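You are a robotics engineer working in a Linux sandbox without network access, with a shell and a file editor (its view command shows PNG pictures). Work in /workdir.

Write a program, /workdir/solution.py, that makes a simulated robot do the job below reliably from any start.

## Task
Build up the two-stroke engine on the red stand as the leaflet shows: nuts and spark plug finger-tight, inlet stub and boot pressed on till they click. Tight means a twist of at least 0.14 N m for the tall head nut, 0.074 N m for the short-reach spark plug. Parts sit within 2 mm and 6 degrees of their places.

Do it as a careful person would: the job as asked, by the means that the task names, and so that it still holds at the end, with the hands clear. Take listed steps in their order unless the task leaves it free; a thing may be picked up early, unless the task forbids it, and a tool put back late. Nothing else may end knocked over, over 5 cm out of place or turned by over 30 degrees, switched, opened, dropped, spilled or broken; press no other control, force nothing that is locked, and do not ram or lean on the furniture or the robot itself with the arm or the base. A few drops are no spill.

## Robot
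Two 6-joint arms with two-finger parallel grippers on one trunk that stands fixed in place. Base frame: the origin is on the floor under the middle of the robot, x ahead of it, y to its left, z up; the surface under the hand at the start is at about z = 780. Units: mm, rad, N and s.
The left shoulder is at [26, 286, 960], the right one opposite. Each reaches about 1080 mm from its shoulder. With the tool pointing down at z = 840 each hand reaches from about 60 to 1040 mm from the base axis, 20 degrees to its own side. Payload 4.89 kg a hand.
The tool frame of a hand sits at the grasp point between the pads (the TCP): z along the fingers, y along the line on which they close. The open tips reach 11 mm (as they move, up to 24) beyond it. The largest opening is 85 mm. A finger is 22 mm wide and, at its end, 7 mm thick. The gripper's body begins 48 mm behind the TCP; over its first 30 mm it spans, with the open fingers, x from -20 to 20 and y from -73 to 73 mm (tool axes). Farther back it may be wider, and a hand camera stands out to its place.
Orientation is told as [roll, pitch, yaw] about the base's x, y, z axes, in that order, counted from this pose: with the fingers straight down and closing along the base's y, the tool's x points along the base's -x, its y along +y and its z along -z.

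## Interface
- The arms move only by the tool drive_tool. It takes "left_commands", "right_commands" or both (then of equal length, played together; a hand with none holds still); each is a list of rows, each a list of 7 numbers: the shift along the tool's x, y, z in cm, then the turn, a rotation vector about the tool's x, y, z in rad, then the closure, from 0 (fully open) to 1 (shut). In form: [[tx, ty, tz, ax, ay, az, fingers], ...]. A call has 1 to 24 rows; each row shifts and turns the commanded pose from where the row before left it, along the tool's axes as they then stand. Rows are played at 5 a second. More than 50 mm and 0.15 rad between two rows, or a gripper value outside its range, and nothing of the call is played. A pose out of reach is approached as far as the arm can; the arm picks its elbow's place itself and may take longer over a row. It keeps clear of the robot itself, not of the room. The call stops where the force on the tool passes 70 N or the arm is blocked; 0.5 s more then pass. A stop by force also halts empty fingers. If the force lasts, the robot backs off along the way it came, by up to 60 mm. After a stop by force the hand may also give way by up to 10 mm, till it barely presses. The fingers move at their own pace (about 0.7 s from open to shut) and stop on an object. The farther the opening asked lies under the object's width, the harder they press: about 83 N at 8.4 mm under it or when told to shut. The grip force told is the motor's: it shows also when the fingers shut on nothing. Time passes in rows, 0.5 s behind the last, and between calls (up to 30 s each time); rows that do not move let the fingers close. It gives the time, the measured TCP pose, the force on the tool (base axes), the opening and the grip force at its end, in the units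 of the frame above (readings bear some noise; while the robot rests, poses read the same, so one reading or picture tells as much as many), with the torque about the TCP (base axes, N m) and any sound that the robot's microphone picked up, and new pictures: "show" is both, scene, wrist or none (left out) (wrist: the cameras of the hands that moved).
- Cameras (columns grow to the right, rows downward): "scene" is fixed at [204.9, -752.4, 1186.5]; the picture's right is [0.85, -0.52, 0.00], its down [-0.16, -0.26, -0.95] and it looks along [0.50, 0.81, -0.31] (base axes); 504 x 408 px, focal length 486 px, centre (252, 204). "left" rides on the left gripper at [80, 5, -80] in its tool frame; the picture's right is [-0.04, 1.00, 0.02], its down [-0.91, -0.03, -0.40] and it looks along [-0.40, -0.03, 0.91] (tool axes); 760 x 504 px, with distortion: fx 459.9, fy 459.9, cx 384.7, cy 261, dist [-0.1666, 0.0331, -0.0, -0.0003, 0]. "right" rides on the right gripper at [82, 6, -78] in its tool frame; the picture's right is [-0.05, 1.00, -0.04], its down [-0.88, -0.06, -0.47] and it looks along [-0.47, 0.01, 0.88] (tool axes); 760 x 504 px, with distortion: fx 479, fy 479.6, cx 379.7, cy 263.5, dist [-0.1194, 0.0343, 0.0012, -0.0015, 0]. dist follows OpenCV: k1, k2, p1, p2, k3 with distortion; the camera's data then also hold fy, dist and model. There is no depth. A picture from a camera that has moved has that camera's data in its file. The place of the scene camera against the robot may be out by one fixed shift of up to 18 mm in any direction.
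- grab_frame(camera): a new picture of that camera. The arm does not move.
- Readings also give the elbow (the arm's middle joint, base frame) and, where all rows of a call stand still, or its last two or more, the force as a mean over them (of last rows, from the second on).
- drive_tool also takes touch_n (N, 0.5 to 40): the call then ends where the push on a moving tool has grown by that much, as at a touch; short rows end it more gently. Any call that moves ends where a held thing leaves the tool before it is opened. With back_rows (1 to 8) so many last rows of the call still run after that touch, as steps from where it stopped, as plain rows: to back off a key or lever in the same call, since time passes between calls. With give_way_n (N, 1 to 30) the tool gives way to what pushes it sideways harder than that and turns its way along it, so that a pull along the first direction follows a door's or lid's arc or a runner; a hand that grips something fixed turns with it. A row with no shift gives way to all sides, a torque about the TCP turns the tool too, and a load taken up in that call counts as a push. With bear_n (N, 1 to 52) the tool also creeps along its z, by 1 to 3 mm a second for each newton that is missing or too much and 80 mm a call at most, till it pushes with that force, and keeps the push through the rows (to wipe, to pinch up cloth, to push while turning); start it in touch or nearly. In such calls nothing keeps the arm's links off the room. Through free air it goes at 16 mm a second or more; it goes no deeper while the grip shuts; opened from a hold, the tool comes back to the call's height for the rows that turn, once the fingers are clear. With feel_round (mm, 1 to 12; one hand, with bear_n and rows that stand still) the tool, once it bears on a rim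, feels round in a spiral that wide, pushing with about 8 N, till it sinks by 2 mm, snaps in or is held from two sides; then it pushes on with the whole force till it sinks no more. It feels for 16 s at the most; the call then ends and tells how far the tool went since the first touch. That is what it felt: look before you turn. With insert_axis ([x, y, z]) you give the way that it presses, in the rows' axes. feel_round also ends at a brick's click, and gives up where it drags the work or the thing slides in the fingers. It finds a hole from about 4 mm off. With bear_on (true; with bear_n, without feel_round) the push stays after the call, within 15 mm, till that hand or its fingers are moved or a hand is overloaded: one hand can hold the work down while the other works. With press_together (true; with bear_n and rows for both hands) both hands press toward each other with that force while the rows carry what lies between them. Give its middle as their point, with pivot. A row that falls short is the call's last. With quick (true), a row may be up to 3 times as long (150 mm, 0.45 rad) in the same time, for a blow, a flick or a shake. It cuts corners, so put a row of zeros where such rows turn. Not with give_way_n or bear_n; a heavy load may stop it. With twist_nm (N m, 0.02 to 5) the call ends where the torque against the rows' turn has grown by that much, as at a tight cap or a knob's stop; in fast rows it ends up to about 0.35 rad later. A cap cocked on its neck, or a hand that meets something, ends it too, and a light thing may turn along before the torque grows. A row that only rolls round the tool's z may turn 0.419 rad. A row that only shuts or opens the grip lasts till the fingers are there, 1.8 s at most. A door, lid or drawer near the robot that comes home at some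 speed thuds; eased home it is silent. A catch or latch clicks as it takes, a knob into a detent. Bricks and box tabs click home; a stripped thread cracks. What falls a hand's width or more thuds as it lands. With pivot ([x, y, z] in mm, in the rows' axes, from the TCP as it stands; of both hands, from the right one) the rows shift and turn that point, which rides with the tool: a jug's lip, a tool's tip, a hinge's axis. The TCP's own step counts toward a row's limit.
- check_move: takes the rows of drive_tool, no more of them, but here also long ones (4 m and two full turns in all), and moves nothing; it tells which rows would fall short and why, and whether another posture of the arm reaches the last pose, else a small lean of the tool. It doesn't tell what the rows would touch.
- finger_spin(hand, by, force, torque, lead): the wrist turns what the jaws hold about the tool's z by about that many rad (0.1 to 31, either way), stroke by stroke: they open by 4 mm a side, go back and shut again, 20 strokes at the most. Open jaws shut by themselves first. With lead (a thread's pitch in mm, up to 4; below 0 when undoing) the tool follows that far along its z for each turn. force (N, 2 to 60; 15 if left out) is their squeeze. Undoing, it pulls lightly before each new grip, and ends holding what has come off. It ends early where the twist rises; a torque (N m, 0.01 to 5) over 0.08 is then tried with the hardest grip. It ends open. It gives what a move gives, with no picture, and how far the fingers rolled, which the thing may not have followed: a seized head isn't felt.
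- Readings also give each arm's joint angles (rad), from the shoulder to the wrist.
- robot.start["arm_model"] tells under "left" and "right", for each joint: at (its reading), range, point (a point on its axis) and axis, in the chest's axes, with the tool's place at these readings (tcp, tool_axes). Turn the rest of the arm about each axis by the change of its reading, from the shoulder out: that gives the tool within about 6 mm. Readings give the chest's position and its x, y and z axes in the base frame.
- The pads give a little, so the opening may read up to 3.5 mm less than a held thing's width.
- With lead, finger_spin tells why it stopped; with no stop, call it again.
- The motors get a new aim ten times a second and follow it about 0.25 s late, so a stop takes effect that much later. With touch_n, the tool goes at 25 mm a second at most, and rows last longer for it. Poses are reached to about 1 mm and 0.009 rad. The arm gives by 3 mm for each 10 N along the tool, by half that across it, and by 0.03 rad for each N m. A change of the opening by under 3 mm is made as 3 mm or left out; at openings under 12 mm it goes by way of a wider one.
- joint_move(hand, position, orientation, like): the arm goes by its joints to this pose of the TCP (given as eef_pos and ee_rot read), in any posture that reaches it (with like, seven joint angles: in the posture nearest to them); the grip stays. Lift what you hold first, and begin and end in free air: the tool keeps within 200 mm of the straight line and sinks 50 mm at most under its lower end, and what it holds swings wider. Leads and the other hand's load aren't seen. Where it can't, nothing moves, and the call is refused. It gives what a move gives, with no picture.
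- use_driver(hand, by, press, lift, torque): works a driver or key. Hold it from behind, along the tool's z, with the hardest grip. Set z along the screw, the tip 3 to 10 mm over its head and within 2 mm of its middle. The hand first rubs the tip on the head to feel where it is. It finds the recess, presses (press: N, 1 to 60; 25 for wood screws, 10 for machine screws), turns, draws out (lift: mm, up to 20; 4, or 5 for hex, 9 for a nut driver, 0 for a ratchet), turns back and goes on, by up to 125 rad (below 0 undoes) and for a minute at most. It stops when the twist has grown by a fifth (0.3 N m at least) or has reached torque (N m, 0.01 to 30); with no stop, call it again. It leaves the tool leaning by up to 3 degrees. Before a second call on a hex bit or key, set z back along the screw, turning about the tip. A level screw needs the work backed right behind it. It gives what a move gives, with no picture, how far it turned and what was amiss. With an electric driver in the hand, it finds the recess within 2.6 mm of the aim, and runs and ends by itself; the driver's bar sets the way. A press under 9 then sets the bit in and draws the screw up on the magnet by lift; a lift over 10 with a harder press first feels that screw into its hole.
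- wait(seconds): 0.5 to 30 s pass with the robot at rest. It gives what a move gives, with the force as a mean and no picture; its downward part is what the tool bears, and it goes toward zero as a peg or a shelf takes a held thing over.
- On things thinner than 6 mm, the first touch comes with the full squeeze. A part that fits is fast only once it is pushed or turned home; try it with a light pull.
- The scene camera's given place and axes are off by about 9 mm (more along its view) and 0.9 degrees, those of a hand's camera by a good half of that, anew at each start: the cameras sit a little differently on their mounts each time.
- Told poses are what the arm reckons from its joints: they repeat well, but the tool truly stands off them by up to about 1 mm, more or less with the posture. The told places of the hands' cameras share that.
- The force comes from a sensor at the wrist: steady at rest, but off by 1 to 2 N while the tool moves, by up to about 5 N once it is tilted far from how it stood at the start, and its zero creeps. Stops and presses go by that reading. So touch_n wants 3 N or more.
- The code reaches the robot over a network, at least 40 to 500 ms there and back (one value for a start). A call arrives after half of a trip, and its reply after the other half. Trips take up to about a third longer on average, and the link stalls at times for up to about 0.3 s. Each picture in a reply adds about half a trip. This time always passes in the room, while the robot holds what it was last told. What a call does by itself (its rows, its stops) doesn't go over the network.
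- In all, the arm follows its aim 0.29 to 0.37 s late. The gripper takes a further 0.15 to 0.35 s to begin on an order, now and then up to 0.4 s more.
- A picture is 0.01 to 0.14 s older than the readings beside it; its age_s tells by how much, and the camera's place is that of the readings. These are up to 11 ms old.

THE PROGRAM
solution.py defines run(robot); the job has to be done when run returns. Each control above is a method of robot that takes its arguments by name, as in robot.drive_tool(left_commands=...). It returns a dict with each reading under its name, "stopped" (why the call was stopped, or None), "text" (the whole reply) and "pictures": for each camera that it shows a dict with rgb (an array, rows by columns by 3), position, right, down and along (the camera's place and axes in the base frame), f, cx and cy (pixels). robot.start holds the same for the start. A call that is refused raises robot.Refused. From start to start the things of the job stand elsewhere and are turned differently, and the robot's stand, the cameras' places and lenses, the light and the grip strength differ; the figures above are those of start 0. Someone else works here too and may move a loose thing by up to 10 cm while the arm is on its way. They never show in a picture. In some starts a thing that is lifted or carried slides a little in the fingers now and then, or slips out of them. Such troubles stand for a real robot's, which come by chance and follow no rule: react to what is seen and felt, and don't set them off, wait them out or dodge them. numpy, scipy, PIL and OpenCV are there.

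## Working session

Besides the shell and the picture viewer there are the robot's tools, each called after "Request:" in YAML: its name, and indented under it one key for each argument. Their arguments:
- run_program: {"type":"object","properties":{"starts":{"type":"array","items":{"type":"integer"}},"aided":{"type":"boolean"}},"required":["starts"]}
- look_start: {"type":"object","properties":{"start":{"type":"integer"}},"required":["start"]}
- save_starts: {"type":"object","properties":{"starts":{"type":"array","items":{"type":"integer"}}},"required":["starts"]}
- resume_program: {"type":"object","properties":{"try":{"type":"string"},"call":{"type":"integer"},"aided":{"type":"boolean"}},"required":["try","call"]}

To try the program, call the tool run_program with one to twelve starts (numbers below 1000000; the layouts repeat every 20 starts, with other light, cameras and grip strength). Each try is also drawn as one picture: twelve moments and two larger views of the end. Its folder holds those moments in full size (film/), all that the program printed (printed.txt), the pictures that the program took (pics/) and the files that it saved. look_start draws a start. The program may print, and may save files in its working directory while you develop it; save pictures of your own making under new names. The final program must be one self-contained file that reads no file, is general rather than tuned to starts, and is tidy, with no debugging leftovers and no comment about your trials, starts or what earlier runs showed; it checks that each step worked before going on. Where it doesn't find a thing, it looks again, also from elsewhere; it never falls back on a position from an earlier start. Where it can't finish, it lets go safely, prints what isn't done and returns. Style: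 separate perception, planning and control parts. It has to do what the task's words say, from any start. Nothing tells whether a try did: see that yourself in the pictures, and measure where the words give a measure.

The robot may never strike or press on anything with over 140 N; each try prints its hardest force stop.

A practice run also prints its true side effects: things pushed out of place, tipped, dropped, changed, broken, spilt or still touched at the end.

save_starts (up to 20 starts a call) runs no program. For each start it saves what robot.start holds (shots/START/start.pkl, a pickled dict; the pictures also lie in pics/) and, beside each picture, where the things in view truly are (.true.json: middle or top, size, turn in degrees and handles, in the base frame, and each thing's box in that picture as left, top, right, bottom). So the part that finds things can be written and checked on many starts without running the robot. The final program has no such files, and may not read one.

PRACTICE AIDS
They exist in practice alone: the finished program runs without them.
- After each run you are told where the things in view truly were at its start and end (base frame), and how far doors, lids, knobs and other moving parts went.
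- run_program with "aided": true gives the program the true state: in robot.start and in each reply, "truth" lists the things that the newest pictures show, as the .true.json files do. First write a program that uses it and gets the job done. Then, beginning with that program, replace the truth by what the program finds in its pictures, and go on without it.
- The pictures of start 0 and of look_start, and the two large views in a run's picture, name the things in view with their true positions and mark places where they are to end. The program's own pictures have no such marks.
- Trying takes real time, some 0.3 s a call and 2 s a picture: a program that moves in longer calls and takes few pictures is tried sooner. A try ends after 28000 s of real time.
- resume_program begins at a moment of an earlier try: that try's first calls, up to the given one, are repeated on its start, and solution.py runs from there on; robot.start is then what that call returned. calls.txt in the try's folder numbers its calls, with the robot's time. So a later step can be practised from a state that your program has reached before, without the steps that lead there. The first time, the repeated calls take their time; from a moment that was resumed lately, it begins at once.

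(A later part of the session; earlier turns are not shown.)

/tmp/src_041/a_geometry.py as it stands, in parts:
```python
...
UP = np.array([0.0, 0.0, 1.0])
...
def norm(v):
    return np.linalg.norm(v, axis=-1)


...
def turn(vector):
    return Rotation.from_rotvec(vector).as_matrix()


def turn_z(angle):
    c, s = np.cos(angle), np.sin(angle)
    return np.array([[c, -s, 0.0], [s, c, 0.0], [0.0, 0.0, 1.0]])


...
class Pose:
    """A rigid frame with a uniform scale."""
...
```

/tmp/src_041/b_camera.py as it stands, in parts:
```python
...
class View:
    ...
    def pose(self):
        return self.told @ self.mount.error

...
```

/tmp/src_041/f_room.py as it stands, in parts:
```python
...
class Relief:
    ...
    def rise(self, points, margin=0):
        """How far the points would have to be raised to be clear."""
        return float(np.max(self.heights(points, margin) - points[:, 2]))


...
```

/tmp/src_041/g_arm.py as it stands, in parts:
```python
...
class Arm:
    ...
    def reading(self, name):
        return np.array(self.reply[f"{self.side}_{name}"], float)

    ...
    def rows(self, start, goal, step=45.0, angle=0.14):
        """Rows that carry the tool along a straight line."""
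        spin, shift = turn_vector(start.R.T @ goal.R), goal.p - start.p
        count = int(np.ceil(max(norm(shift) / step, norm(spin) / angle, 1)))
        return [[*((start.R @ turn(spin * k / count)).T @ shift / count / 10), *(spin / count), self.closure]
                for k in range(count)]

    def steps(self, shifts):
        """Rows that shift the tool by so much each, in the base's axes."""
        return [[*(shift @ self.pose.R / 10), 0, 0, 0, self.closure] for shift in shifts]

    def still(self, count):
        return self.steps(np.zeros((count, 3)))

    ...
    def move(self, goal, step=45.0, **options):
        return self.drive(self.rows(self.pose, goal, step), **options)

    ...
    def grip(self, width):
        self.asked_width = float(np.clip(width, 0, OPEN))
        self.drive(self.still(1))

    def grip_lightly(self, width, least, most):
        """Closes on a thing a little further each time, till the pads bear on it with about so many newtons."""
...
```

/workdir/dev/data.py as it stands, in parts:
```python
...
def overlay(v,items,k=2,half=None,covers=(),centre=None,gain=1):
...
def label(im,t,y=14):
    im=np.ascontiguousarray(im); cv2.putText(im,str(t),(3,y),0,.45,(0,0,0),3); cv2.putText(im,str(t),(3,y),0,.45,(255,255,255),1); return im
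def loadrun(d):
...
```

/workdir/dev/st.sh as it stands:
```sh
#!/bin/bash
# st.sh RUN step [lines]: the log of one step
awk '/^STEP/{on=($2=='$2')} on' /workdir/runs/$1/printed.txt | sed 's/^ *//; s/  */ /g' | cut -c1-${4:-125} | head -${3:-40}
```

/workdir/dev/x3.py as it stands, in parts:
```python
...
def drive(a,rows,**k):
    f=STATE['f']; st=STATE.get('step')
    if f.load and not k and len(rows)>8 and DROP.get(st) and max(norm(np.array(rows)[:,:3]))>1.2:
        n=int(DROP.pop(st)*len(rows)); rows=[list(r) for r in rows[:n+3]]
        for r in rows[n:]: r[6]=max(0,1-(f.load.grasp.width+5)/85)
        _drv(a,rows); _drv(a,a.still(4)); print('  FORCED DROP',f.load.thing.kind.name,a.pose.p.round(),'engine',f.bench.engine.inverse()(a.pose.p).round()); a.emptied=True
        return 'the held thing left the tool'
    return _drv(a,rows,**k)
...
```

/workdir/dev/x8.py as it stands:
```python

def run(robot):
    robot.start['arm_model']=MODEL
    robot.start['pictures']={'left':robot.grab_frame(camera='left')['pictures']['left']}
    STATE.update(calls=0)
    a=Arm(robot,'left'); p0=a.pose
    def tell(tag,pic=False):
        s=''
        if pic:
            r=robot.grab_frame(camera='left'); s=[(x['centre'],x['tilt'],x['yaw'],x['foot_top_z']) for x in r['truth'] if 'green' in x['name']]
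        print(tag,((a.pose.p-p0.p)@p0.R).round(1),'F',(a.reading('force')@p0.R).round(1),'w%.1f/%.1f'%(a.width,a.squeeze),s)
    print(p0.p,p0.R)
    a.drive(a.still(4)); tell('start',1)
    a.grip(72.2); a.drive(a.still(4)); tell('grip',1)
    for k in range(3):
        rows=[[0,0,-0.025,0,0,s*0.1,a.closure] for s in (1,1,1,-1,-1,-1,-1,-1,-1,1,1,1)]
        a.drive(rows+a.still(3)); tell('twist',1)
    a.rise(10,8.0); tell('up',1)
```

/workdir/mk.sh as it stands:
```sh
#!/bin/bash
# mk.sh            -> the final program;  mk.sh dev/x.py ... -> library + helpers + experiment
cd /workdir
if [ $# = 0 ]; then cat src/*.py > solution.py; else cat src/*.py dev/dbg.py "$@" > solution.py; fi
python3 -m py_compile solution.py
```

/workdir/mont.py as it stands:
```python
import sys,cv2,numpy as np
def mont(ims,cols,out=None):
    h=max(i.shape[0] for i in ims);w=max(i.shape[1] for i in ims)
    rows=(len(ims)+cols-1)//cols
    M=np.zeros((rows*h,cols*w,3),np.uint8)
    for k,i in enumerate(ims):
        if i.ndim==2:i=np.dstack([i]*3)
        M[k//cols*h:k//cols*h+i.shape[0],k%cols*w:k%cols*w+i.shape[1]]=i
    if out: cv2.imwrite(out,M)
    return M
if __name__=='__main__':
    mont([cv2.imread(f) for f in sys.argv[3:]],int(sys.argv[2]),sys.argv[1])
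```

```bash
cd /workdir/dev && ./st.sh 041_start291 6 12 120; python3 - <<'E'
from data import *
G=loadrun('041_start291')
import pickle
L=pickle.load(open('/workdir/runs/041_start291/log.pkl','rb'))['log']
c=np.array([498,129,805.])
sel=[]
for i in range(112,len(L)):
    if L[i]['side']!='left': continue
    p,R=L[i]['tool']; cam=p+R@np.array([80,5,-80.]); ax=R@np.array([-.4,0,.91]); d=c-cam
    if d@ax/np.linalg.norm(d)>0.88 and np.linalg.norm(d)<330: sel.append((round(-d[2]/np.linalg.norm(d),2),i,round(np.linalg.norm(d))))
sel.sort(); print(sel[:20])
ims=[label(overlay(G(i),[],2,200,centre=c),'#%d'%i) for _,i,_ in sel[:18:3]]
cv2.imwrite('/workdir/v/a.png',np.vstack([np.hstack(ims[:3]),np.hstack(ims[3:6])]))
E
```

```text
STEP 6 head gasket t 1105 call 593 real 1560
plan seat [478. 259. 808.] 0.3/0.0 a0.00 h0 p3.2 s0 open 8.0 fall 2.5
again #119 0.71 [-1.66 1.29 0. ] 0 deg
1116 to4 d[ 0.6 -1.6 -6.2] F[-0.6 0.6 -0.6] Tz0.02 w81.2/0 
hand #120 0.79 [-0.33 0.01 -0. ] [ 1. -0.8 -0.1] w72.8/20
1125 d[ 61.3 -127.5 159.4] F[-0.2 0.9 -0.1] Tz0.00 w70.4/0 the held thing left the tool; the commanded pose is now the m
stopped in row 16 (left hand): the held thing left the tool; the commanded pose is now the measured one
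follow 0.40 [ 0.41 -0.2 -0. ] -0.24
seat #122 0.09 [-0.83 -1.18 30.69] y0.2 t0.1
search #126 he147(544,184,794)
search close #129 he145(543,184,794)
plan DETOUR head gasket [543. 184. 794.] 17.1/14.8 a-1.00 h3.7 p3.3 s-8 open 8.0 fall 0.0
[(np.float64(0.76), 241, 303), (np.float64(0.76), 249, 303), (np.float64(0.77), 225, 300), (np.float64(0.77), 233, 301), (np.float64(0.78), 193, 296), (np.float64(0.78), 201, 296), (np.float64(0.78), 209, 297), (np.float64(0.78), 217, 298), (np.float64(0.79), 177, 292), (np.float64(0.79), 185, 293), (np.float64(0.8), 145, 288), (np.float64(0.8), 153, 289), (np.float64(0.8), 161, 289), (np.float64(0.8), 169, 291), (np.float64(0.81), 129, 285), (np.float64(0.81), 137, 286), (np.float64(0.82), 132, 324), (np.float64(0.82), 140, 324), (np.float64(0.82), 148, 325), (np.float64(0.82), 156, 324)]
```

View /workdir/v/a.png

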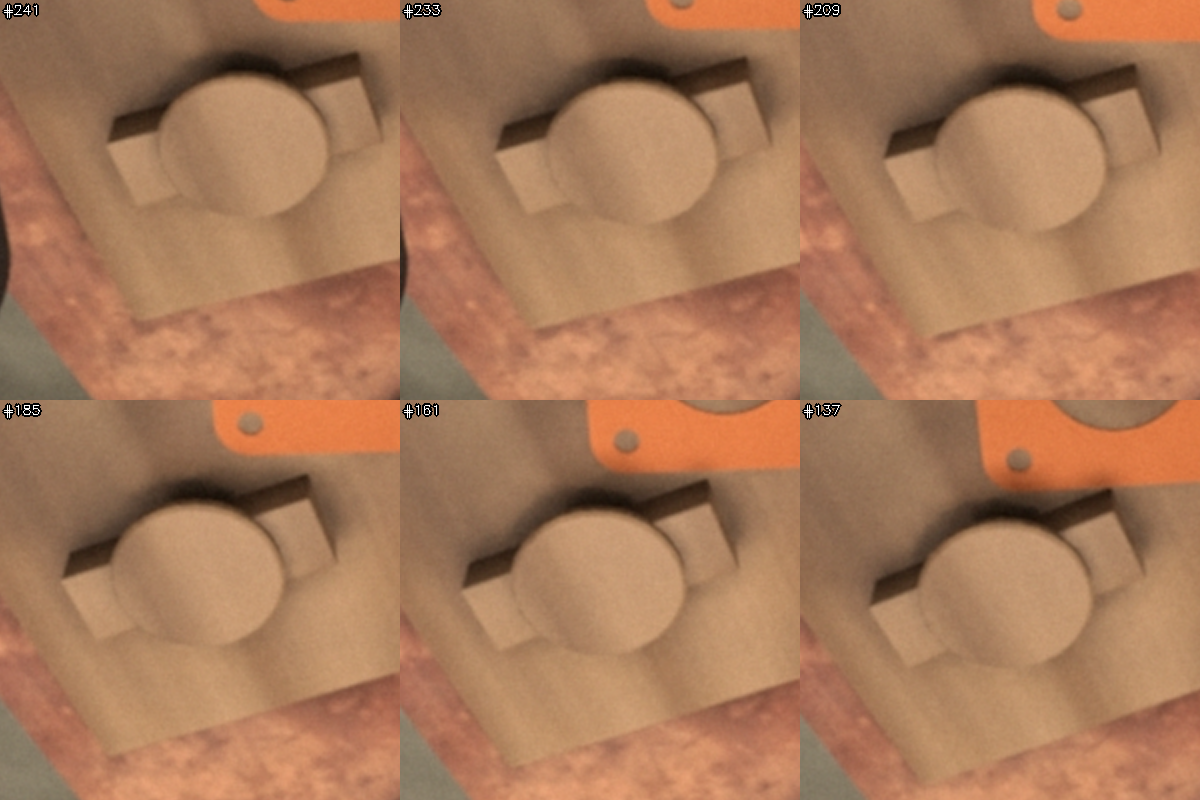

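```bash
cd /workdir && python3 - <<'E'
s=open('dev/x8.py').read()
i=s.index("    a.grip(72.2)")
s=s[:i]+'''    a.grip(71.5); a.drive(a.still(4)); tell('grip',1)
    for k in range(9):
        a.drive(a.steps([UP*0.25]*4)+a.still(3)); tell('up',k%2)
    a.rise(10,8.0); tell('up',1)
'''
open('dev/x8.py','w').write(s)
E
./mk.sh dev/m8.py dev/x8.py
```

```text
(no output)
```

Request:
resume_program:
  try: "041_start291"
  call: 228
  aided: true

```text
start 291: the program ran to its end; ended at 514 s after 22 calls; force stops 0; side effects: none; picture: runs/044_start291/film.png
truly, at the start (base frame, mm): reed valve block middle [695.0, -179.0, 803.0], turned 11.0 degrees; green base gasket middle [498.0, 129.0, 808.0], turned -81.0 degrees; finned cylinder barrel middle [639.0, 152.0, 831.0], turned -81.0 degrees; copper head gasket middle [477.0, 258.0, 808.0], turned 113.0 degrees; cylinder head middle [614.0, 269.0, 815.0], turned -37.0 degrees; hollow dowel middle [792.0, -423.0, 791.0], turned -108.0 degrees; head washer middle [529.0, -258.0, 802.0], turned 107.0 degrees; hollow dowel middle [652.0, -293.0, 799.0], turned 19.0 degrees; head washer middle [534.0, -300.0, 802.0], turned -82.0 degrees; head washer middle [540.0, -342.0, 802.0], turned -103.0 degrees; head washer middle [545.0, -383.0, 802.0], turned 91.0 degrees; rubber inlet stub middle [755.0, -330.0, 808.0], turned -128.0 degrees; tall head nut middle [661.0, -268.0, 799.0], turned -116.0 degrees; tall head nut middle [537.0, -368.0, 799.0], turned -88.0 degrees; tall head nut middle [605.0, -434.0, 799.0], turned -35.0 degrees; tall head nut middle [588.0, -401.0, 799.0], turned -1.0 degrees
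truly, at the end (base frame, mm): reed valve block middle [652.0, -114.0, 856.0], turned -69.0 degrees; green base gasket middle [498.0, 130.0, 810.0], turned -81.0 degrees; finned cylinder barrel middle [639.0, 152.0, 831.0], turned -81.0 degrees; copper head gasket middle [477.0, 258.0, 808.0], turned 113.0 degrees; cylinder head middle [614.0, 269.0, 815.0], turned -37.0 degrees; hollow dowel middle [590.0, -34.0, 874.0], turned -108.0 degrees; head washer middle [529.0, -258.0, 802.0], turned 107.0 degrees; hollow dowel middle [660.0, -63.0, 874.0], turned -153.0 degrees; head washer middle [535.0, -300.0, 802.0], turned -82.0 degrees; head washer middle [541.0, -342.0, 802.0], turned -103.0 degrees; head washer middle [546.0, -383.0, 802.0], turned 91.0 degrees; rubber inlet stub middle [652.0, -114.0, 880.0], turned -164.0 degrees; tall head nut middle [661.0, -268.0, 799.0], turned -116.0 degrees; tall head nut middle [537.0, -368.0, 799.0], turned -88.0 degrees; tall head nut middle [605.0, -434.0, 799.0], turned -35.0 degrees; tall head nut middle [589.0, -401.0, 799.0], turned -1.0 degrees
[498.6 129.9 820. ] [[-0.99 -0.16 -0.  ]
 [-0.16  0.99  0.  ]
 [ 0.    0.   -1.  ]]
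start [0.2 0.  0. ] F [ 0.4  0.3 -0.4] w81.2/0.1 [([498.0, 129.0, 808.0], 0, -81.0, [807.0, 809.0])]
grip [ 0.1 -0.3 -0.3] F [ 0.9  0.9 -0.9] w73.2/19.6 [([498.0, 130.0, 808.0], 0, -81.0, [807.0, 810.0])]
up [ 0.1 -0.3 -0.4] F [ 0.7  0.6 -0.7] w73.2/19.8 
up [ 0.4 -0.4 -0.8] F [0.9 0.8 0.8] w73.2/20.0 [([498.0, 130.0, 809.0], 0, -81.0, [807.0, 810.0])]
up [ 0.4 -0.4 -1.3] F [0.9 0.4 3.5] w73.2/19.7 
up [ 0.2 -0.3 -1.6] F [0.8 0.7 4. ] w72.8/19.8 [([498.0, 130.0, 809.0], 0, -81.0, [807.0, 811.0])]
up [ 0.2 -0.3 -2. ] F [0.8 0.3 3.7] w72.8/19.8 
up [-0.3 -0.3 -5. ] F [ 0.6  0.6 -0.3] w72.4/18.3 [([498.0, 130.0, 810.0], 0, -81.0, [808.0, 812.0])]
up [-0.2 -0.5 -6. ] F [ 0.2  0.7 -0.2] w82.0/0.7 
      510  d[-0.2  0.   0. ] F[0.3 0.4 0.8] Tz-0.01 w72.0/1 the held thing left the tool; the commanded pose is now the measured o 
up [ 0.  -0.5 -6. ] F [-0.4  0.4 -0.8] w72.0/0.7 [([498.0, 130.0, 810.0], 0, -81.0, [808.0, 811.0])]
up [-0.1 -0.2 -7. ] F [-0.6  0.5  0. ] w72.0/0.1 
up [ -0.2  -0.2 -16.8] F [0.3 0.6 0.3] w72.0/0.0 [([498.0, 130.0, 810.0], 0, -81.0, [808.0, 812.0])]
```

```bash
cd /workdir && python3 - <<'E'
s=open('dev/x8.py').read()
i=s.index("    a.grip(71.5)")
s=s[:i]+'''    a.grip(71.5); tell('grip')
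    for k in range(4):
        a.drive(a.steps([UP*0.75]*4)+a.still(2)); tell('up',1)
    a.rise(10,8.0); tell('up',1)
    a.drive(a.still(20)); tell('wait',1)
'''
open('dev/x8.py','w').write(s)
E
./mk.sh dev/m8.py dev/x8.py
```

```text
(no output)
```

Request:
resume_program:
  try: "041_start291"
  call: 228
  aided: true

```text
start 291: the program ran to its end; ended at 506 s after 17 calls; force stops 0; side effects: none; picture: runs/045_start291/film.png
truly, at the start (base frame, mm): reed valve block middle [695.0, -179.0, 803.0], turned 11.0 degrees; green base gasket middle [498.0, 129.0, 808.0], turned -81.0 degrees; finned cylinder barrel middle [639.0, 152.0, 831.0], turned -81.0 degrees; copper head gasket middle [477.0, 258.0, 808.0], turned 113.0 degrees; cylinder head middle [614.0, 269.0, 815.0], turned -37.0 degrees; hollow dowel middle [792.0, -423.0, 791.0], turned -108.0 degrees; head washer middle [529.0, -258.0, 802.0], turned 107.0 degrees; hollow dowel middle [652.0, -293.0, 799.0], turned 19.0 degrees; head washer middle [534.0, -300.0, 802.0], turned -82.0 degrees; head washer middle [540.0, -342.0, 802.0], turned -103.0 degrees; head washer middle [545.0, -383.0, 802.0], turned 91.0 degrees; rubber inlet stub middle [755.0, -330.0, 808.0], turned -128.0 degrees; tall head nut middle [661.0, -268.0, 799.0], turned -116.0 degrees; tall head nut middle [537.0, -368.0, 799.0], turned -88.0 degrees; tall head nut middle [605.0, -434.0, 799.0], turned -35.0 degrees; tall head nut middle [588.0, -401.0, 799.0], turned -1.0 degrees
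truly, at the end (base frame, mm): reed valve block middle [652.0, -114.0, 856.0], turned -69.0 degrees; green base gasket middle [498.0, 130.0, 809.0], turned -81.0 degrees; finned cylinder barrel middle [639.0, 152.0, 831.0], turned -81.0 degrees; copper head gasket middle [478.0, 258.0, 808.0], turned 113.0 degrees; cylinder head middle [615.0, 269.0, 815.0], turned -37.0 degrees; hollow dowel middle [590.0, -34.0, 874.0], turned -108.0 degrees; head washer middle [529.0, -258.0, 802.0], turned 107.0 degrees; hollow dowel middle [660.0, -63.0, 874.0], turned -153.0 degrees; head washer middle [535.0, -300.0, 802.0], turned -82.0 degrees; head washer middle [541.0, -342.0, 802.0], turned -103.0 degrees; head washer middle [546.0, -383.0, 802.0], turned 91.0 degrees; rubber inlet stub middle [652.0, -114.0, 880.0], turned -164.0 degrees; tall head nut middle [661.0, -268.0, 799.0], turned -116.0 degrees; tall head nut middle [537.0, -368.0, 799.0], turned -88.0 degrees; tall head nut middle [605.0, -434.0, 799.0], turned -35.0 degrees; tall head nut middle [589.0, -401.0, 799.0], turned -1.0 degrees
[498.6 129.9 820. ] [[-0.99 -0.16 -0.  ]
 [-0.16  0.99  0.  ]
 [ 0.    0.   -1.  ]]
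start [0.2 0.  0. ] F [ 0.4  0.3 -0.4] w81.2/0.1 [([498.0, 129.0, 808.0], 0, -81.0, [807.0, 809.0])]
grip [ 0.1 -0.3 -0.3] F [ 0.6  0.5 -0.9] w73.2/19.9 
up [ 0.2 -0.3 -1. ] F [0.6 0.5 5.1] w73.2/19.6 [([498.0, 130.0, 809.0], 0, -81.0, [807.0, 811.0])]
      495  d[ 0.4 -0.2  5.6] F[-0.6 -0.2  0.5] Tz-0.01 w72.0/0 the held thing left the tool; the commanded pose is now the measured o 
up [-0.1 -0.5 -6.6] F [ 0.6 -0.1 -0.5] w72.0/0.0 [([498.0, 130.0, 809.0], 0, -81.0, [807.0, 810.0])]
up [ -0.1  -0.6 -10. ] F [0.8 0.5 0.3] w72.0/0.1 [([498.0, 130.0, 809.0], 0, -81.0, [807.0, 810.0])]
up [ -0.1  -0.8 -12.8] F [0.2 1.3 0.1] w72.0/0.0 [([498.0, 130.0, 809.0], 0, -81.0, [807.0, 810.0])]
up [  0.2  -0.6 -23. ] F [ 0.2 -0.1  0. ] w72.0/0.1 [([498.0, 130.0, 809.0], 0, -81.0, [807.0, 810.0])]
wait [  0.1  -0.6 -23. ] F [0.2 0.  0.1] w72.0/0.1 [([498.0, 130.0, 809.0], 0, -81.0, [807.0, 810.0])]
```

```bash
cd /workdir && python3 - <<'E'
s=open('dev/x8.py').read()
i=s.index("    a.grip(71.5)")
s=s[:i]+'''    a.drive(a.steps([-UP*2]*4)+a.still(2)); a.grip(71.5); tell('grip')
    for k in range(7):
        a.drive(a.steps([UP*0.5]*4)+a.still(2)); tell('up',1)
    a.rise(10,8.0); tell('up',1)
    a.drive(a.still(20)); tell('wait',1)
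'''
open('dev/x8.py','w').write(s)
E
./mk.sh dev/m8.py dev/x8.py
```

```text
(no output)
```

Request:
resume_program:
  try: "041_start291"
  call: 228
  aided: true

```text
start 291: the program ran to its end; ended at 512 s after 23 calls; force stops 0; side effects: none; picture: runs/046_start291/film.png
truly, at the start (base frame, mm): reed valve block middle [695.0, -179.0, 803.0], turned 11.0 degrees; green base gasket middle [498.0, 129.0, 808.0], turned -81.0 degrees; finned cylinder barrel middle [639.0, 152.0, 831.0], turned -81.0 degrees; copper head gasket middle [477.0, 258.0, 808.0], turned 113.0 degrees; cylinder head middle [614.0, 269.0, 815.0], turned -37.0 degrees; hollow dowel middle [792.0, -423.0, 791.0], turned -108.0 degrees; head washer middle [529.0, -258.0, 802.0], turned 107.0 degrees; hollow dowel middle [652.0, -293.0, 799.0], turned 19.0 degrees; head washer middle [534.0, -300.0, 802.0], turned -82.0 degrees; head washer middle [540.0, -342.0, 802.0], turned -103.0 degrees; head washer middle [545.0, -383.0, 802.0], turned 91.0 degrees; rubber inlet stub middle [755.0, -330.0, 808.0], turned -128.0 degrees; tall head nut middle [661.0, -268.0, 799.0], turned -116.0 degrees; tall head nut middle [537.0, -368.0, 799.0], turned -88.0 degrees; tall head nut middle [605.0, -434.0, 799.0], turned -35.0 degrees; tall head nut middle [588.0, -401.0, 799.0], turned -1.0 degrees
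truly, at the end (base frame, mm): reed valve block middle [652.0, -114.0, 856.0], turned -69.0 degrees; green base gasket middle [499.0, 130.0, 813.0], turned -81.0 degrees; finned cylinder barrel middle [639.0, 153.0, 831.0], turned -81.0 degrees; copper head gasket middle [478.0, 259.0, 808.0], turned 113.0 degrees; cylinder head middle [615.0, 269.0, 815.0], turned -37.0 degrees; hollow dowel middle [590.0, -34.0, 874.0], turned -108.0 degrees; head washer middle [529.0, -258.0, 802.0], turned 107.0 degrees; hollow dowel middle [660.0, -63.0, 874.0], turned -153.0 degrees; head washer middle [535.0, -300.0, 802.0], turned -82.0 degrees; head washer middle [541.0, -342.0, 802.0], turned -103.0 degrees; head washer middle [546.0, -383.0, 802.0], turned 91.0 degrees; rubber inlet stub middle [652.0, -114.0, 880.0], turned -164.0 degrees; tall head nut middle [661.0, -268.0, 799.0], turned -116.0 degrees; tall head nut middle [537.0, -368.0, 799.0], turned -88.0 degrees; tall head nut middle [605.0, -434.0, 799.0], turned -35.0 degrees; tall head nut middle [589.0, -401.0, 799.0], turned -1.0 degrees
[498.6 129.9 820. ] [[-0.99 -0.16 -0.  ]
 [-0.16  0.99  0.  ]
 [ 0.    0.   -1.  ]]
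start [0.2 0.  0. ] F [ 0.4  0.3 -0.4] w81.2/0.1 [([498.0, 129.0, 808.0], 0, -81.0, [807.0, 809.0])]
grip [ 0.3 -0.3  7.6] F [ 0.1 -1.  -1.5] w72.8/5.6 
up [ 0.3 -0.2  7.2] F [0.1 0.5 4.4] w72.8/5.4 [([498.0, 130.0, 809.0], 0, -81.0, [807.0, 811.0])]
up [ 0.4 -0.4  6.6] F [0.4 0.1 7.3] w72.8/5.4 [([498.0, 130.0, 809.0], 0, -81.0, [807.0, 811.0])]
up [ 0.2 -0.1  4.3] F [-0.2  0.1  8. ] w72.8/5.5 [([498.0, 130.0, 811.0], 0, -81.0, [809.0, 813.0])]
up [ 0.  -0.2  2.7] F [-0.3  0.   8.2] w72.8/5.0 [([498.0, 130.0, 813.0], 1, -81.0, [810.0, 815.0])]
up [-0.  -0.   0.8] F [-0.4  0.1  8.2] w72.8/4.6 [([499.0, 130.0, 814.0], 1, -81.0, [812.0, 817.0])]
up [-0.2 -0.1 -1.2] F [-0.1  0.   8.8] w72.8/4.8 [([499.0, 130.0, 816.0], 1, -81.0, [813.0, 819.0])]
up [-1.  -0.1 -6.4] F [ 0.7 -0.3  0.3] w71.6/1.2 [([499.0, 130.0, 813.0], 0, -81.0, [808.0, 818.0])]
up [  0.1  -0.1 -16.1] F [0.2 0.3 0.2] w71.2/0.0 [([499.0, 130.0, 813.0], 0, -81.0, [808.0, 817.0])]
wait [  0.1  -0.2 -15.9] F [-0.   0.3  0.5] w71.2/0.0 [([499.0, 130.0, 813.0], 0, -81.0, [808.0, 817.0])]
```

```bash
cd /workdir && ls runs/046_start291/pics runs/046_start291/film; python3 - <<'E'
import cv2,glob,numpy as np
F=sorted(glob.glob('runs/046_start291/pics/*left.png'))
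print(len(F))
ims=[cv2.imread(F[i]) for i in (-10,-4,-3,-1)]
cv2.imwrite('v/a.png',np.vstack([np.hstack(ims[:2]),np.hstack(ims[2:])]))
E
```

```text
runs/046_start291/film:
00_484s.png
01_484s.png
02_484s.png
03_512s.png
04_512s.png
05_512s.png
06_512s.png
07_512s.png
08_512s.png
09_512s.png
10_512s.png
11_512s.png

runs/046_start291/pics:
266_left.json
266_left.png
268_left.json
268_left.png
272_left.json
272_left.png
274_left.json
274_left.png
276_left.json
276_left.png
278_left.json
278_left.png
280_left.json
280_left.png
282_left.json
282_left.png
284_left.json
284_left.png
286_left.json
286_left.png
289_left.json
289_left.png
11
```

View /workdir/v/a.png

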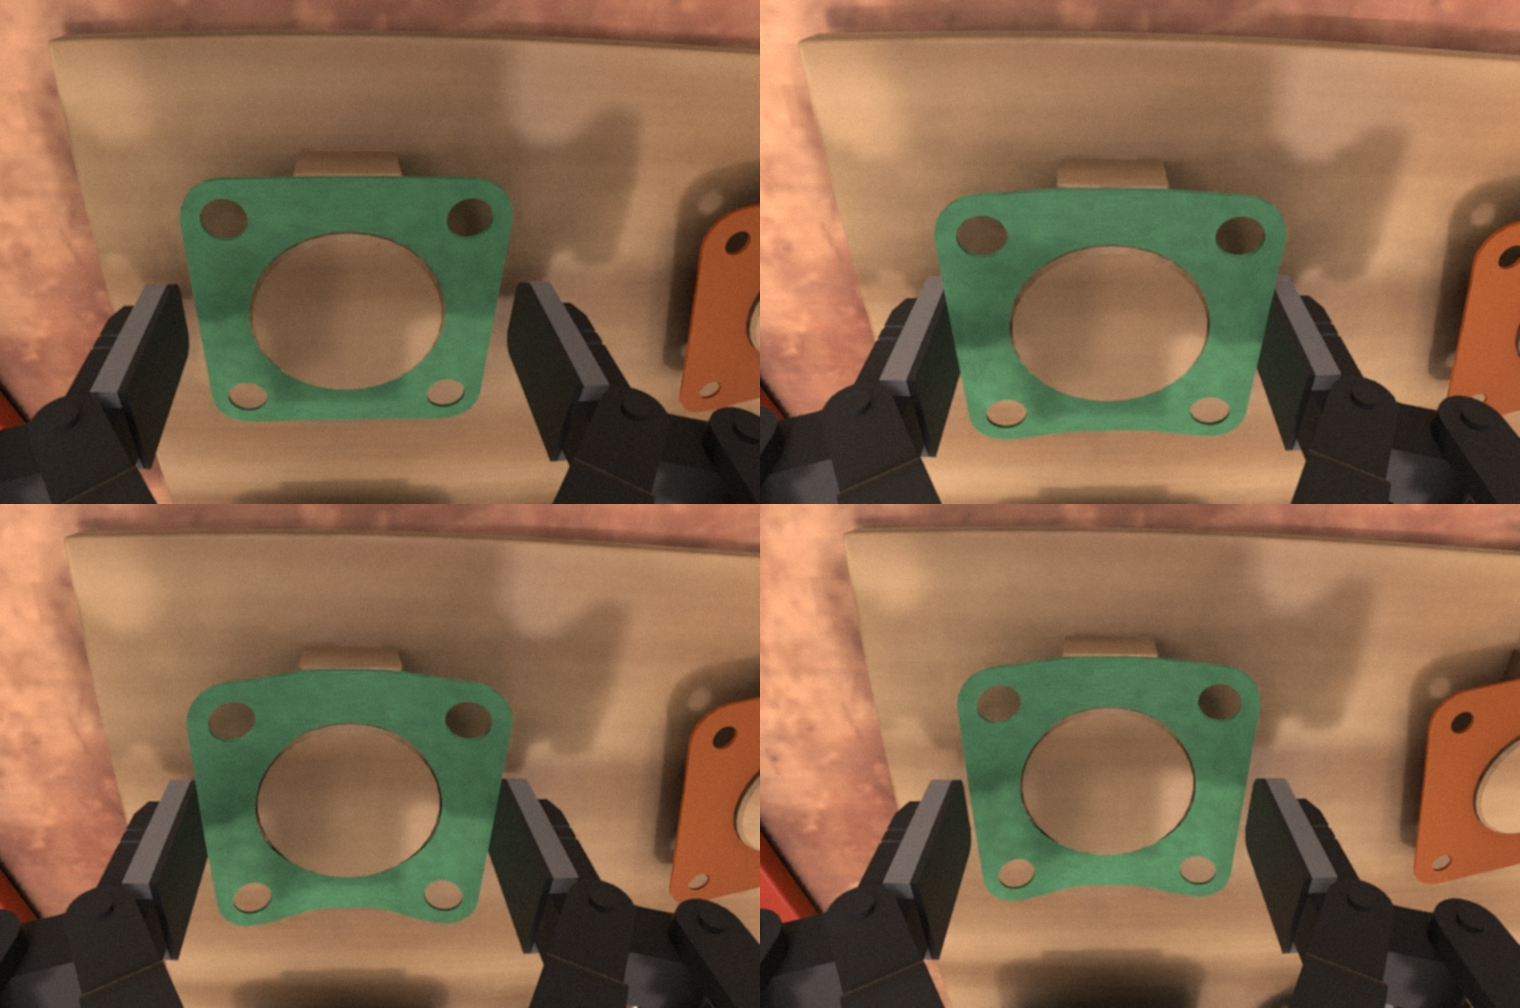

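```bash
cd /workdir; python3 - <<'E'
s=open('dev/x8.py').read()
i=s.index("    a.drive(a.steps([-UP*2]*4)")
s=s[:i]+'''    a.drive(a.steps([-UP*2]*2)+a.still(2)); a.grip(71.5); tell('grip')
    a.drive(a.steps([UP*0.5]*3)+a.still(2)); tell('up',1)
    for k in range(6):
        ring = [turn_z(angle)[:, 0] * 1.5 + UP*0.06*i for i,angle in enumerate(np.arange(16) * np.pi / 4)]
        a.drive(a.steps(np.diff(ring+[UP*1.0], axis=0, prepend=0))+a.still(2)); tell('jig',1)
    a.rise(10,2.0); tell('up',1)
'''
open('dev/x8.py','w').write(s)
E
./mk.sh dev/m8.py dev/x8.py
```

```text
(no output)
```

Request:
resume_program:
  try: "041_start291"
  call: 228
  aided: true

```text
start 291: the program ran to its end; ended at 522 s after 22 calls; force stops 0; side effects: none; picture: runs/047_start291/film.png
truly, at the start (base frame, mm): reed valve block middle [695.0, -179.0, 803.0], turned 11.0 degrees; green base gasket middle [498.0, 129.0, 808.0], turned -81.0 degrees; finned cylinder barrel middle [639.0, 152.0, 831.0], turned -81.0 degrees; copper head gasket middle [477.0, 258.0, 808.0], turned 113.0 degrees; cylinder head middle [614.0, 269.0, 815.0], turned -37.0 degrees; hollow dowel middle [792.0, -423.0, 791.0], turned -108.0 degrees; head washer middle [529.0, -258.0, 802.0], turned 107.0 degrees; hollow dowel middle [652.0, -293.0, 799.0], turned 19.0 degrees; head washer middle [534.0, -300.0, 802.0], turned -82.0 degrees; head washer middle [540.0, -342.0, 802.0], turned -103.0 degrees; head washer middle [545.0, -383.0, 802.0], turned 91.0 degrees; rubber inlet stub middle [755.0, -330.0, 808.0], turned -128.0 degrees; tall head nut middle [661.0, -268.0, 799.0], turned -116.0 degrees; tall head nut middle [537.0, -368.0, 799.0], turned -88.0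 degrees; tall head nut middle [605.0, -434.0, 799.0], turned -35.0 degrees; tall head nut middle [588.0, -401.0, 799.0], turned -1.0 degrees
truly, at the end (base frame, mm): reed valve block middle [652.0, -114.0, 856.0], turned -69.0 degrees; green base gasket middle [499.0, 130.0, 811.0], turned -81.0 degrees; finned cylinder barrel middle [640.0, 152.0, 831.0], turned -81.0 degrees; copper head gasket middle [478.0, 257.0, 808.0], turned 113.0 degrees; cylinder head middle [615.0, 269.0, 815.0], turned -37.0 degrees; hollow dowel middle [590.0, -34.0, 874.0], turned -108.0 degrees; head washer middle [529.0, -258.0, 802.0], turned 107.0 degrees; hollow dowel middle [660.0, -63.0, 874.0], turned -153.0 degrees; head washer middle [535.0, -300.0, 802.0], turned -82.0 degrees; head washer middle [541.0, -342.0, 802.0], turned -103.0 degrees; head washer middle [546.0, -383.0, 802.0], turned 91.0 degrees; rubber inlet stub middle [652.0, -114.0, 880.0], turned -164.0 degrees; tall head nut middle [661.0, -268.0, 799.0], turned -116.0 degrees; tall head nut middle [537.0, -368.0, 799.0], turned -88.0 degrees; tall head nut middle [605.0, -434.0, 799.0], turned -35.0 degrees; tall head nut middle [589.0, -401.0, 799.0], turned -1.0 degrees
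[498.6 129.9 820. ] [[-0.99 -0.16 -0.  ]
 [-0.16  0.99  0.  ]
 [ 0.    0.   -1.  ]]
start [0.2 0.  0. ] F [ 0.4  0.3 -0.4] w81.2/0.1 [([498.0, 129.0, 808.0], 0, -81.0, [807.0, 809.0])]
grip [ 0.2 -0.4  3.6] F [ 0.3  0.2 -0.8] w72.8/20.1 
up [ 0.2 -0.4  3.4] F [-0.   0.7  1.9] w72.8/19.7 [([498.0, 130.0, 809.0], 0, -81.0, [807.0, 810.0])]
jig [-0.1 -0.7  2.4] F [ 1.4 -0.9  5.5] w72.8/20.0 [([498.0, 129.0, 809.0], 0, -81.0, [807.0, 811.0])]
jig [-0.2 -0.4  1.4] F [ 0.4 -1.2  7.9] w72.8/19.3 [([499.0, 130.0, 810.0], 0, -81.0, [807.0, 812.0])]
jig [ 0.1  0.3 -2.6] F [0.2 0.4 0. ] w72.8/1.0 [([499.0, 131.0, 814.0], 0, -81.0, [808.0, 820.0])]
      511  d[0.8 0.1 0.1] F[-0.1  1.9  0.4] Tz-0.02 w72.4/2 the held thing left the tool; the commanded pose is now the measured o 
jig [-0.7  0.3 -2.7] F [-0.2  1.9 -0.4] w72.4/1.5 [([499.0, 131.0, 813.0], 0, -81.0, [807.0, 819.0])]
jig [-0.6 -0.4 -4.5] F [ 0.5 -0.  -0.1] w72.4/0.1 [([499.0, 130.0, 812.0], 0, -81.0, [807.0, 817.0])]
jig [-0.6 -0.5 -6.4] F [ 0.9  0.  -0.6] w72.4/0.1 [([499.0, 129.0, 811.0], 0, -81.0, [806.0, 816.0])]
up [ -1.    0.3 -16.4] F [0.  1.1 0.4] w72.4/0.0 [([499.0, 130.0, 811.0], 0, -81.0, [806.0, 816.0])]
```

```bash
cd /workdir && python3 - <<'E'
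s=open('dev/x8.py').read()
i=s.index("    a.drive(a.steps([-UP*2]*2)")
s=s[:i]+'''    a.drive(a.steps([-UP*2]*2)+a.still(2)); a.grip(71.5); tell('grip')
    piv=a.pose.p-33*a.pose.R[:,0]; piv[2]=808; q=a.pose; ax=np.cross(q.R[:,0],UP)
    last=q
    for k in range(1,6):
        R=turn(ax*0.03*k); g=Pose(piv+R@(q.p-piv),R@q.R)
        a.drive(a.rows(last,g,1.0,0.011)+a.still(2)); last=g; tell('tilt',1); print(a.reading('wrist_torque'))
    a.grip(80); tell('open',1)
    a.move(p0); a.grip_lightly(72.8,1.6,4.4)
    a.rise(15,8.0); tell('up',1)
'''
open('dev/x8.py','w').write(s)
E
./mk.sh dev/m8.py dev/x8.py
```

```text
(no output)
```

Request:
resume_program:
  try: "041_start291"
  call: 228
  aided: true

```text
start 291: the program ran to its end; ended at 524 s after 33 calls; force stops 0; side effects: none; picture: runs/048_start291/film.png
truly, at the start (base frame, mm): reed valve block middle [695.0, -179.0, 803.0], turned 11.0 degrees; green base gasket middle [498.0, 129.0, 808.0], turned -81.0 degrees; finned cylinder barrel middle [639.0, 152.0, 831.0], turned -81.0 degrees; copper head gasket middle [477.0, 258.0, 808.0], turned 113.0 degrees; cylinder head middle [614.0, 269.0, 815.0], turned -37.0 degrees; hollow dowel middle [792.0, -423.0, 791.0], turned -108.0 degrees; head washer middle [529.0, -258.0, 802.0], turned 107.0 degrees; hollow dowel middle [652.0, -293.0, 799.0], turned 19.0 degrees; head washer middle [534.0, -300.0, 802.0], turned -82.0 degrees; head washer middle [540.0, -342.0, 802.0], turned -103.0 degrees; head washer middle [545.0, -383.0, 802.0], turned 91.0 degrees; rubber inlet stub middle [755.0, -330.0, 808.0], turned -128.0 degrees; tall head nut middle [661.0, -268.0, 799.0], turned -116.0 degrees; tall head nut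 middle [537.0, -368.0, 799.0], turned -88.0 degrees; tall head nut middle [605.0, -434.0, 799.0], turned -35.0 degrees; tall head nut middle [588.0, -401.0, 799.0], turned -1.0 degrees
truly, at the end (base frame, mm): reed valve block middle [652.0, -114.0, 856.0], turned -69.0 degrees; green base gasket middle [498.0, 130.0, 810.0], turned -81.0 degrees; finned cylinder barrel middle [639.0, 153.0, 831.0], turned -81.0 degrees; copper head gasket middle [478.0, 259.0, 808.0], turned 113.0 degrees; cylinder head middle [615.0, 269.0, 815.0], turned -38.0 degrees; hollow dowel middle [590.0, -34.0, 874.0], turned -108.0 degrees; head washer middle [529.0, -258.0, 802.0], turned 107.0 degrees; hollow dowel middle [660.0, -63.0, 874.0], turned -153.0 degrees; head washer middle [535.0, -300.0, 802.0], turned -82.0 degrees; head washer middle [541.0, -342.0, 802.0], turned -103.0 degrees; head washer middle [546.0, -383.0, 802.0], turned 91.0 degrees; rubber inlet stub middle [652.0, -114.0, 880.0], turned -164.0 degrees; tall head nut middle [661.0, -268.0, 799.0], turned -116.0 degrees; tall head nut middle [537.0, -368.0, 799.0], turned -88.0 degrees; tall head nut middle [605.0, -434.0, 799.0], turned -35.0 degrees; tall head nut middle [589.0, -401.0, 799.0], turned -1.0 degrees
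[498.6 129.9 820. ] [[-0.99 -0.16 -0.  ]
 [-0.16  0.99  0.  ]
 [ 0.    0.   -1.  ]]
start [0.2 0.  0. ] F [ 0.4  0.3 -0.4] w81.2/0.1 [([498.0, 129.0, 808.0], 0, -81.0, [807.0, 809.0])]
grip [ 0.2 -0.4  3.6] F [ 0.3  0.2 -0.8] w72.8/20.1 
tilt [-0.1 -0.2  3.3] F [ 0.4  0.5 -0.7] w72.8/20.0 [([498.0, 130.0, 809.0], 0, -81.0, [807.0, 810.0])]
[-0.09 -0.11  0.01]
tilt [-0.3 -0.3  2.9] F [-0.6  0.3  3.1] w72.8/20.2 [([498.0, 130.0, 809.0], 1, -81.0, [807.0, 811.0])]
[-0.09  0.01  0.  ]
tilt [-0.3 -0.2  2.2] F [0.4 0.7 2.7] w72.8/19.8 [([498.0, 130.0, 809.0], 1, -81.0, [807.0, 812.0])]
[-0.08 -0.07 -0.02]
tilt [-1.2 -0.6  1.7] F [0.2 0.8 6.8] w72.8/19.1 [([499.0, 129.0, 810.0], 2, -81.0, [807.0, 812.0])]
[-0.19 -0.18  0.09]
tilt [-1.4 -0.1  1.4] F [0.5 0.3 5.8] w72.8/18.9 [([498.0, 130.0, 810.0], 2, -81.0, [807.0, 813.0])]
[-0.05 -0.23  0.01]
open [-1.4 -0.1  1.5] F [ 0.   0.5 -1.4] w80.4/0.0 [([498.0, 130.0, 810.0], 2, -81.0, [807.0, 812.0])]
    light w 72.8 asked 72.2 reads 72.8 f 3.4
    levels 71.5:20.1 72.8:1.0 72.2:3.4
up [ -0.2   0.  -16.6] F [0.5 0.7 0.2] w72.0/0.1 [([498.0, 130.0, 810.0], 1, -81.0, [808.0, 813.0])]
```

```bash
cd /workdir && python3 - <<'E'
s=open('dev/x8.py').read()
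i=s.index("    a.drive(a.steps([-UP*2]*2)")
s=s[:i]+'''    a.drive(a.steps([-UP*2]*2)+a.still(2)); a.grip(71.5); tell('grip')
    piv=a.pose.p.copy(); piv[2]=808; q=a.pose; ax=np.cross(q.R[:,0],UP)
    last=q; z=2.0
    for k in range(12):
        R=turn(ax*0.16*(-1)**k); g=Pose(piv+R@(q.p-piv)+UP*z,R@q.R)
        a.drive(a.rows(last,g,1.0,0.06)+a.still(2)); last=g; tell('tilt %.1f'%z,1)
        if a.reading('force')[2]>-4.5: z+=0.8
        if a.squeeze<.5: break
    a.grip(80); tell('open',1)
    a.move(p0); a.grip_lightly(72.8,1.6,4.4)
    a.rise(15,8.0); tell('up',1)
'''
open('dev/x8.py','w').write(s)
E
./mk.sh dev/m8.py dev/x8.py
```

```text
(no output)
```

Request:
resume_program:
  try: "041_start291"
  call: 228
  aided: true

```text
start 291: the program ran to its end; ended at 551 s after 52 calls; force stops 0; side effects: none; picture: runs/049_start291/film.png
truly, at the start (base frame, mm): reed valve block middle [695.0, -179.0, 803.0], turned 11.0 degrees; green base gasket middle [498.0, 129.0, 808.0], turned -81.0 degrees; finned cylinder barrel middle [639.0, 152.0, 831.0], turned -81.0 degrees; copper head gasket middle [477.0, 258.0, 808.0], turned 113.0 degrees; cylinder head middle [614.0, 269.0, 815.0], turned -37.0 degrees; hollow dowel middle [792.0, -423.0, 791.0], turned -108.0 degrees; head washer middle [529.0, -258.0, 802.0], turned 107.0 degrees; hollow dowel middle [652.0, -293.0, 799.0], turned 19.0 degrees; head washer middle [534.0, -300.0, 802.0], turned -82.0 degrees; head washer middle [540.0, -342.0, 802.0], turned -103.0 degrees; head washer middle [545.0, -383.0, 802.0], turned 91.0 degrees; rubber inlet stub middle [755.0, -330.0, 808.0], turned -128.0 degrees; tall head nut middle [661.0, -268.0, 799.0], turned -116.0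 degrees; tall head nut middle [537.0, -368.0, 799.0], turned -88.0 degrees; tall head nut middle [605.0, -434.0, 799.0], turned -35.0 degrees; tall head nut middle [588.0, -401.0, 799.0], turned -1.0 degrees
truly, at the end (base frame, mm): reed valve block middle [652.0, -114.0, 856.0], turned -69.0 degrees; green base gasket middle [499.0, 131.0, 812.0], turned -80.0 degrees; finned cylinder barrel middle [640.0, 153.0, 831.0], turned -81.0 degrees; copper head gasket middle [479.0, 259.0, 808.0], turned 113.0 degrees; cylinder head middle [616.0, 270.0, 815.0], turned -37.0 degrees; hollow dowel middle [590.0, -34.0, 874.0], turned -108.0 degrees; head washer middle [529.0, -258.0, 802.0], turned 107.0 degrees; hollow dowel middle [660.0, -63.0, 874.0], turned -153.0 degrees; head washer middle [535.0, -300.0, 802.0], turned -82.0 degrees; head washer middle [541.0, -342.0, 802.0], turned -103.0 degrees; head washer middle [546.0, -383.0, 802.0], turned 91.0 degrees; rubber inlet stub middle [652.0, -114.0, 880.0], turned -164.0 degrees; tall head nut middle [661.0, -268.0, 799.0], turned -116.0 degrees; tall head nut middle [537.0, -368.0, 799.0], turned -88.0 degrees; tall head nut middle [605.0, -434.0, 799.0], turned -35.0 degrees; tall head nut middle [589.0, -401.0, 799.0], turned -1.0 degrees
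[498.6 129.9 820. ] [[-0.99 -0.16 -0.  ]
 [-0.16  0.99  0.  ]
 [ 0.    0.   -1.  ]]
start [0.2 0.  0. ] F [ 0.4  0.3 -0.4] w81.2/0.1 [([498.0, 129.0, 808.0], 0, -81.0, [807.0, 809.0])]
grip [ 0.2 -0.4  3.6] F [ 0.3  0.2 -0.8] w72.8/20.1 
tilt 2.0 [-1.  -0.2  3. ] F [0.3 1.4 5. ] w72.8/19.9 [([498.0, 130.0, 809.0], 1, -81.0, [807.0, 811.0])]
tilt 2.0 [ 1.6 -0.4  2.5] F [-0.1 -0.5  2.9] w72.8/19.6 [([498.0, 130.0, 809.0], 1, -81.0, [807.0, 811.0])]
tilt 2.8 [-0.9 -0.1  1.9] F [0.5 1.3 2.1] w72.8/19.6 [([498.0, 130.0, 809.0], 1, -81.0, [807.0, 811.0])]
tilt 3.6 [ 1.5 -0.5  1.4] F [ 1.2 -0.1  2.3] w72.8/20.0 [([498.0, 130.0, 809.0], 1, -81.0, [807.0, 811.0])]
tilt 4.4 [-1.2  0.   0.1] F [0.4 0.6 4.5] w72.8/19.6 [([498.0, 130.0, 810.0], 1, -81.0, [807.0, 812.0])]
tilt 4.4 [ 1.4 -0.4 -0.1] F [ 1.  -0.6  2.5] w72.8/19.8 [([499.0, 130.0, 810.0], 1, -80.0, [808.0, 812.0])]
tilt 5.2 [-1.5 -0.1 -1.2] F [0.5 1.5 0.8] w72.8/19.5 [([498.0, 130.0, 811.0], 2, -81.0, [807.0, 814.0])]
      513  d[-2.   0.3  0.9] F[-0.6  0.5 -1.5] Tz0.00 w71.6/1 the held thing left the tool; the commanded pose is now the measured o 
tilt 6.0 [ 0.4  0.5 -2.1] F [0.5 0.6 1.5] w71.6/1.4 [([500.0, 131.0, 813.0], 0, -81.0, [808.0, 819.0])]
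tilt 6.8 [-1.7  0.7 -3. ] F [1.5 1.8 0.6] w71.6/0.9 [([499.0, 131.0, 813.0], 0, -81.0, [808.0, 819.0])]
tilt 7.6 [ 0.5  0.7 -3.8] F [0.9 0.8 0.5] w72.0/1.3 [([499.0, 131.0, 813.0], 0, -81.0, [808.0, 818.0])]
tilt 8.4 [-1.9  0.2 -6.1] F [ 1.   1.6 -0.1] w72.0/3.1 [([499.0, 130.0, 813.0], 0, -80.0, [808.0, 818.0])]
tilt 9.2 [ 0.9  0.4 -6.8] F [ 0.1  0.  -0.2] w72.4/4.2 [([499.0, 130.0, 813.0], 0, -80.0, [808.0, 817.0])]
open [ 1.   0.2 -5.6] F [0.1 0.4 0. ] w80.4/0.0 [([499.0, 130.0, 812.0], 0, -80.0, [808.0, 816.0])]
    light w 72.8 asked 71.8 reads 72.8 f 4.1
    levels 71.5:20.1 72.4:0.8 71.8:4.1
up [ -0.4   0.2 -15.2] F [0.1 0.2 0.7] w71.6/0.1 [([499.0, 131.0, 812.0], 0, -80.0, [808.0, 815.0])]
```

```bash
cd /workdir && python3 - <<'E'
s=open('dev/x8.py').read()
i=s.index("    a.drive(a.steps([-UP*2]*2)")
s=s[:i]+'''    a.drive(a.steps([-UP*2]*4)+a.still(2)); a.grip(71.6); tell('grip')
    for k in range(60):
        f=-a.reading('force')[2]
        a.drive(a.steps([UP*(0.4 if f<3.5 else 0)])+a.still(9))
        if k%4==0: tell('%.0f'%a.reply['time_s'],1)
        if a.squeeze<.5 or a.pose.p[2]>p0.p[2]+4: break
    a.rise(15,8.0); tell('up',1)
'''
open('dev/x8.py','w').write(s)
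E
./mk.sh dev/m8.py dev/x8.py
```

```text
(no output)
```

Request:
resume_program:
  try: "041_start291"
  call: 228
  aided: true

```text
start 291: the program ran to its end; ended at 529 s after 24 calls; force stops 0; side effects: none; picture: runs/050_start291/film.png
truly, at the start (base frame, mm): reed valve block middle [695.0, -179.0, 803.0], turned 11.0 degrees; green base gasket middle [498.0, 129.0, 808.0], turned -81.0 degrees; finned cylinder barrel middle [639.0, 152.0, 831.0], turned -81.0 degrees; copper head gasket middle [477.0, 258.0, 808.0], turned 113.0 degrees; cylinder head middle [614.0, 269.0, 815.0], turned -37.0 degrees; hollow dowel middle [792.0, -423.0, 791.0], turned -108.0 degrees; head washer middle [529.0, -258.0, 802.0], turned 107.0 degrees; hollow dowel middle [652.0, -293.0, 799.0], turned 19.0 degrees; head washer middle [534.0, -300.0, 802.0], turned -82.0 degrees; head washer middle [540.0, -342.0, 802.0], turned -103.0 degrees; head washer middle [545.0, -383.0, 802.0], turned 91.0 degrees; rubber inlet stub middle [755.0, -330.0, 808.0], turned -128.0 degrees; tall head nut middle [661.0, -268.0, 799.0], turned -116.0 degrees; tall head nut middle [537.0, -368.0, 799.0], turned -88.0 degrees; tall head nut middle [605.0, -434.0, 799.0], turned -35.0 degrees; tall head nut middle [588.0, -401.0, 799.0], turned -1.0 degrees
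truly, at the end (base frame, mm): reed valve block middle [652.0, -114.0, 856.0], turned -69.0 degrees; green base gasket middle [498.0, 130.0, 812.0], turned -81.0 degrees; finned cylinder barrel middle [639.0, 152.0, 831.0], turned -81.0 degrees; copper head gasket middle [477.0, 258.0, 808.0], turned 113.0 degrees; cylinder head middle [614.0, 269.0, 815.0], turned -37.0 degrees; hollow dowel middle [590.0, -34.0, 874.0], turned -108.0 degrees; head washer middle [529.0, -258.0, 802.0], turned 107.0 degrees; hollow dowel middle [660.0, -63.0, 874.0], turned -153.0 degrees; head washer middle [535.0, -300.0, 802.0], turned -82.0 degrees; head washer middle [541.0, -342.0, 802.0], turned -103.0 degrees; head washer middle [546.0, -383.0, 802.0], turned 91.0 degrees; rubber inlet stub middle [652.0, -114.0, 880.0], turned -164.0 degrees; tall head nut middle [661.0, -268.0, 799.0], turned -116.0 degrees; tall head nut middle [537.0, -368.0, 799.0], turned -88.0 degrees; tall head nut middle [605.0, -434.0, 799.0], turned -35.0 degrees; tall head nut middle [589.0, -401.0, 799.0], turned -1.0 degrees
[498.6 129.9 820. ] [[-0.99 -0.16 -0.  ]
 [-0.16  0.99  0.  ]
 [ 0.    0.   -1.  ]]
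start [0.2 0.  0. ] F [ 0.4  0.3 -0.4] w81.2/0.1 [([498.0, 129.0, 808.0], 0, -81.0, [807.0, 809.0])]
grip [ 0.2 -0.4  8. ] F [ 0.7 -1.3 -1.4] w72.8/1.9 
493 [ 0.2 -0.4  7.9] F [ 0.8  0.2 -1.2] w72.8/1.5 [([498.0, 130.0, 808.0], 0, -81.0, [807.0, 810.0])]
504 [ 0.3 -0.2  7.1] F [0.8 0.1 2.2] w72.8/1.5 [([498.0, 130.0, 809.0], 0, -81.0, [807.0, 811.0])]
516 [ 0.4 -0.3  5.6] F [0.9 0.3 1.7] w72.8/1.9 [([498.0, 130.0, 810.0], 0, -81.0, [808.0, 812.0])]
527 [ 0.3 -0.1  3.3] F [0.9 0.3 0.6] w72.4/0.4 [([498.0, 130.0, 812.0], 0, -81.0, [808.0, 815.0])]
up [  0.2  -0.2 -12.3] F [-0.1  0.8  0.5] w72.4/0.0 [([498.0, 130.0, 812.0], 0, -81.0, [808.0, 815.0])]
```

```bash
cd /workdir && python3 - <<'E'
s=open('dev/x8.py').read()
i=s.index("    a.drive(a.steps([-UP*2]*4)")
s=s[:i]+'''    a.drive(a.steps([-UP*2]*4)+a.still(2)); a.grip(71.3); tell('grip')
    a.rise(9,1.0); tell('up',1)
    for k in range(5):
        a.reply=robot.wait(seconds=25); tell('wait',1)
    for k in range(5):
        a.grip(a.width-3.0); tell('close',1)
        a.rise(3,1.0); a.drive(a.still(15)); tell('up',1)
        if k==1: break
    a.grip(82); tell('open',1)
'''
open('dev/x8.py','w').write(s)
E
./mk.sh dev/m8.py dev/x8.py
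```

```text
(no output)
```

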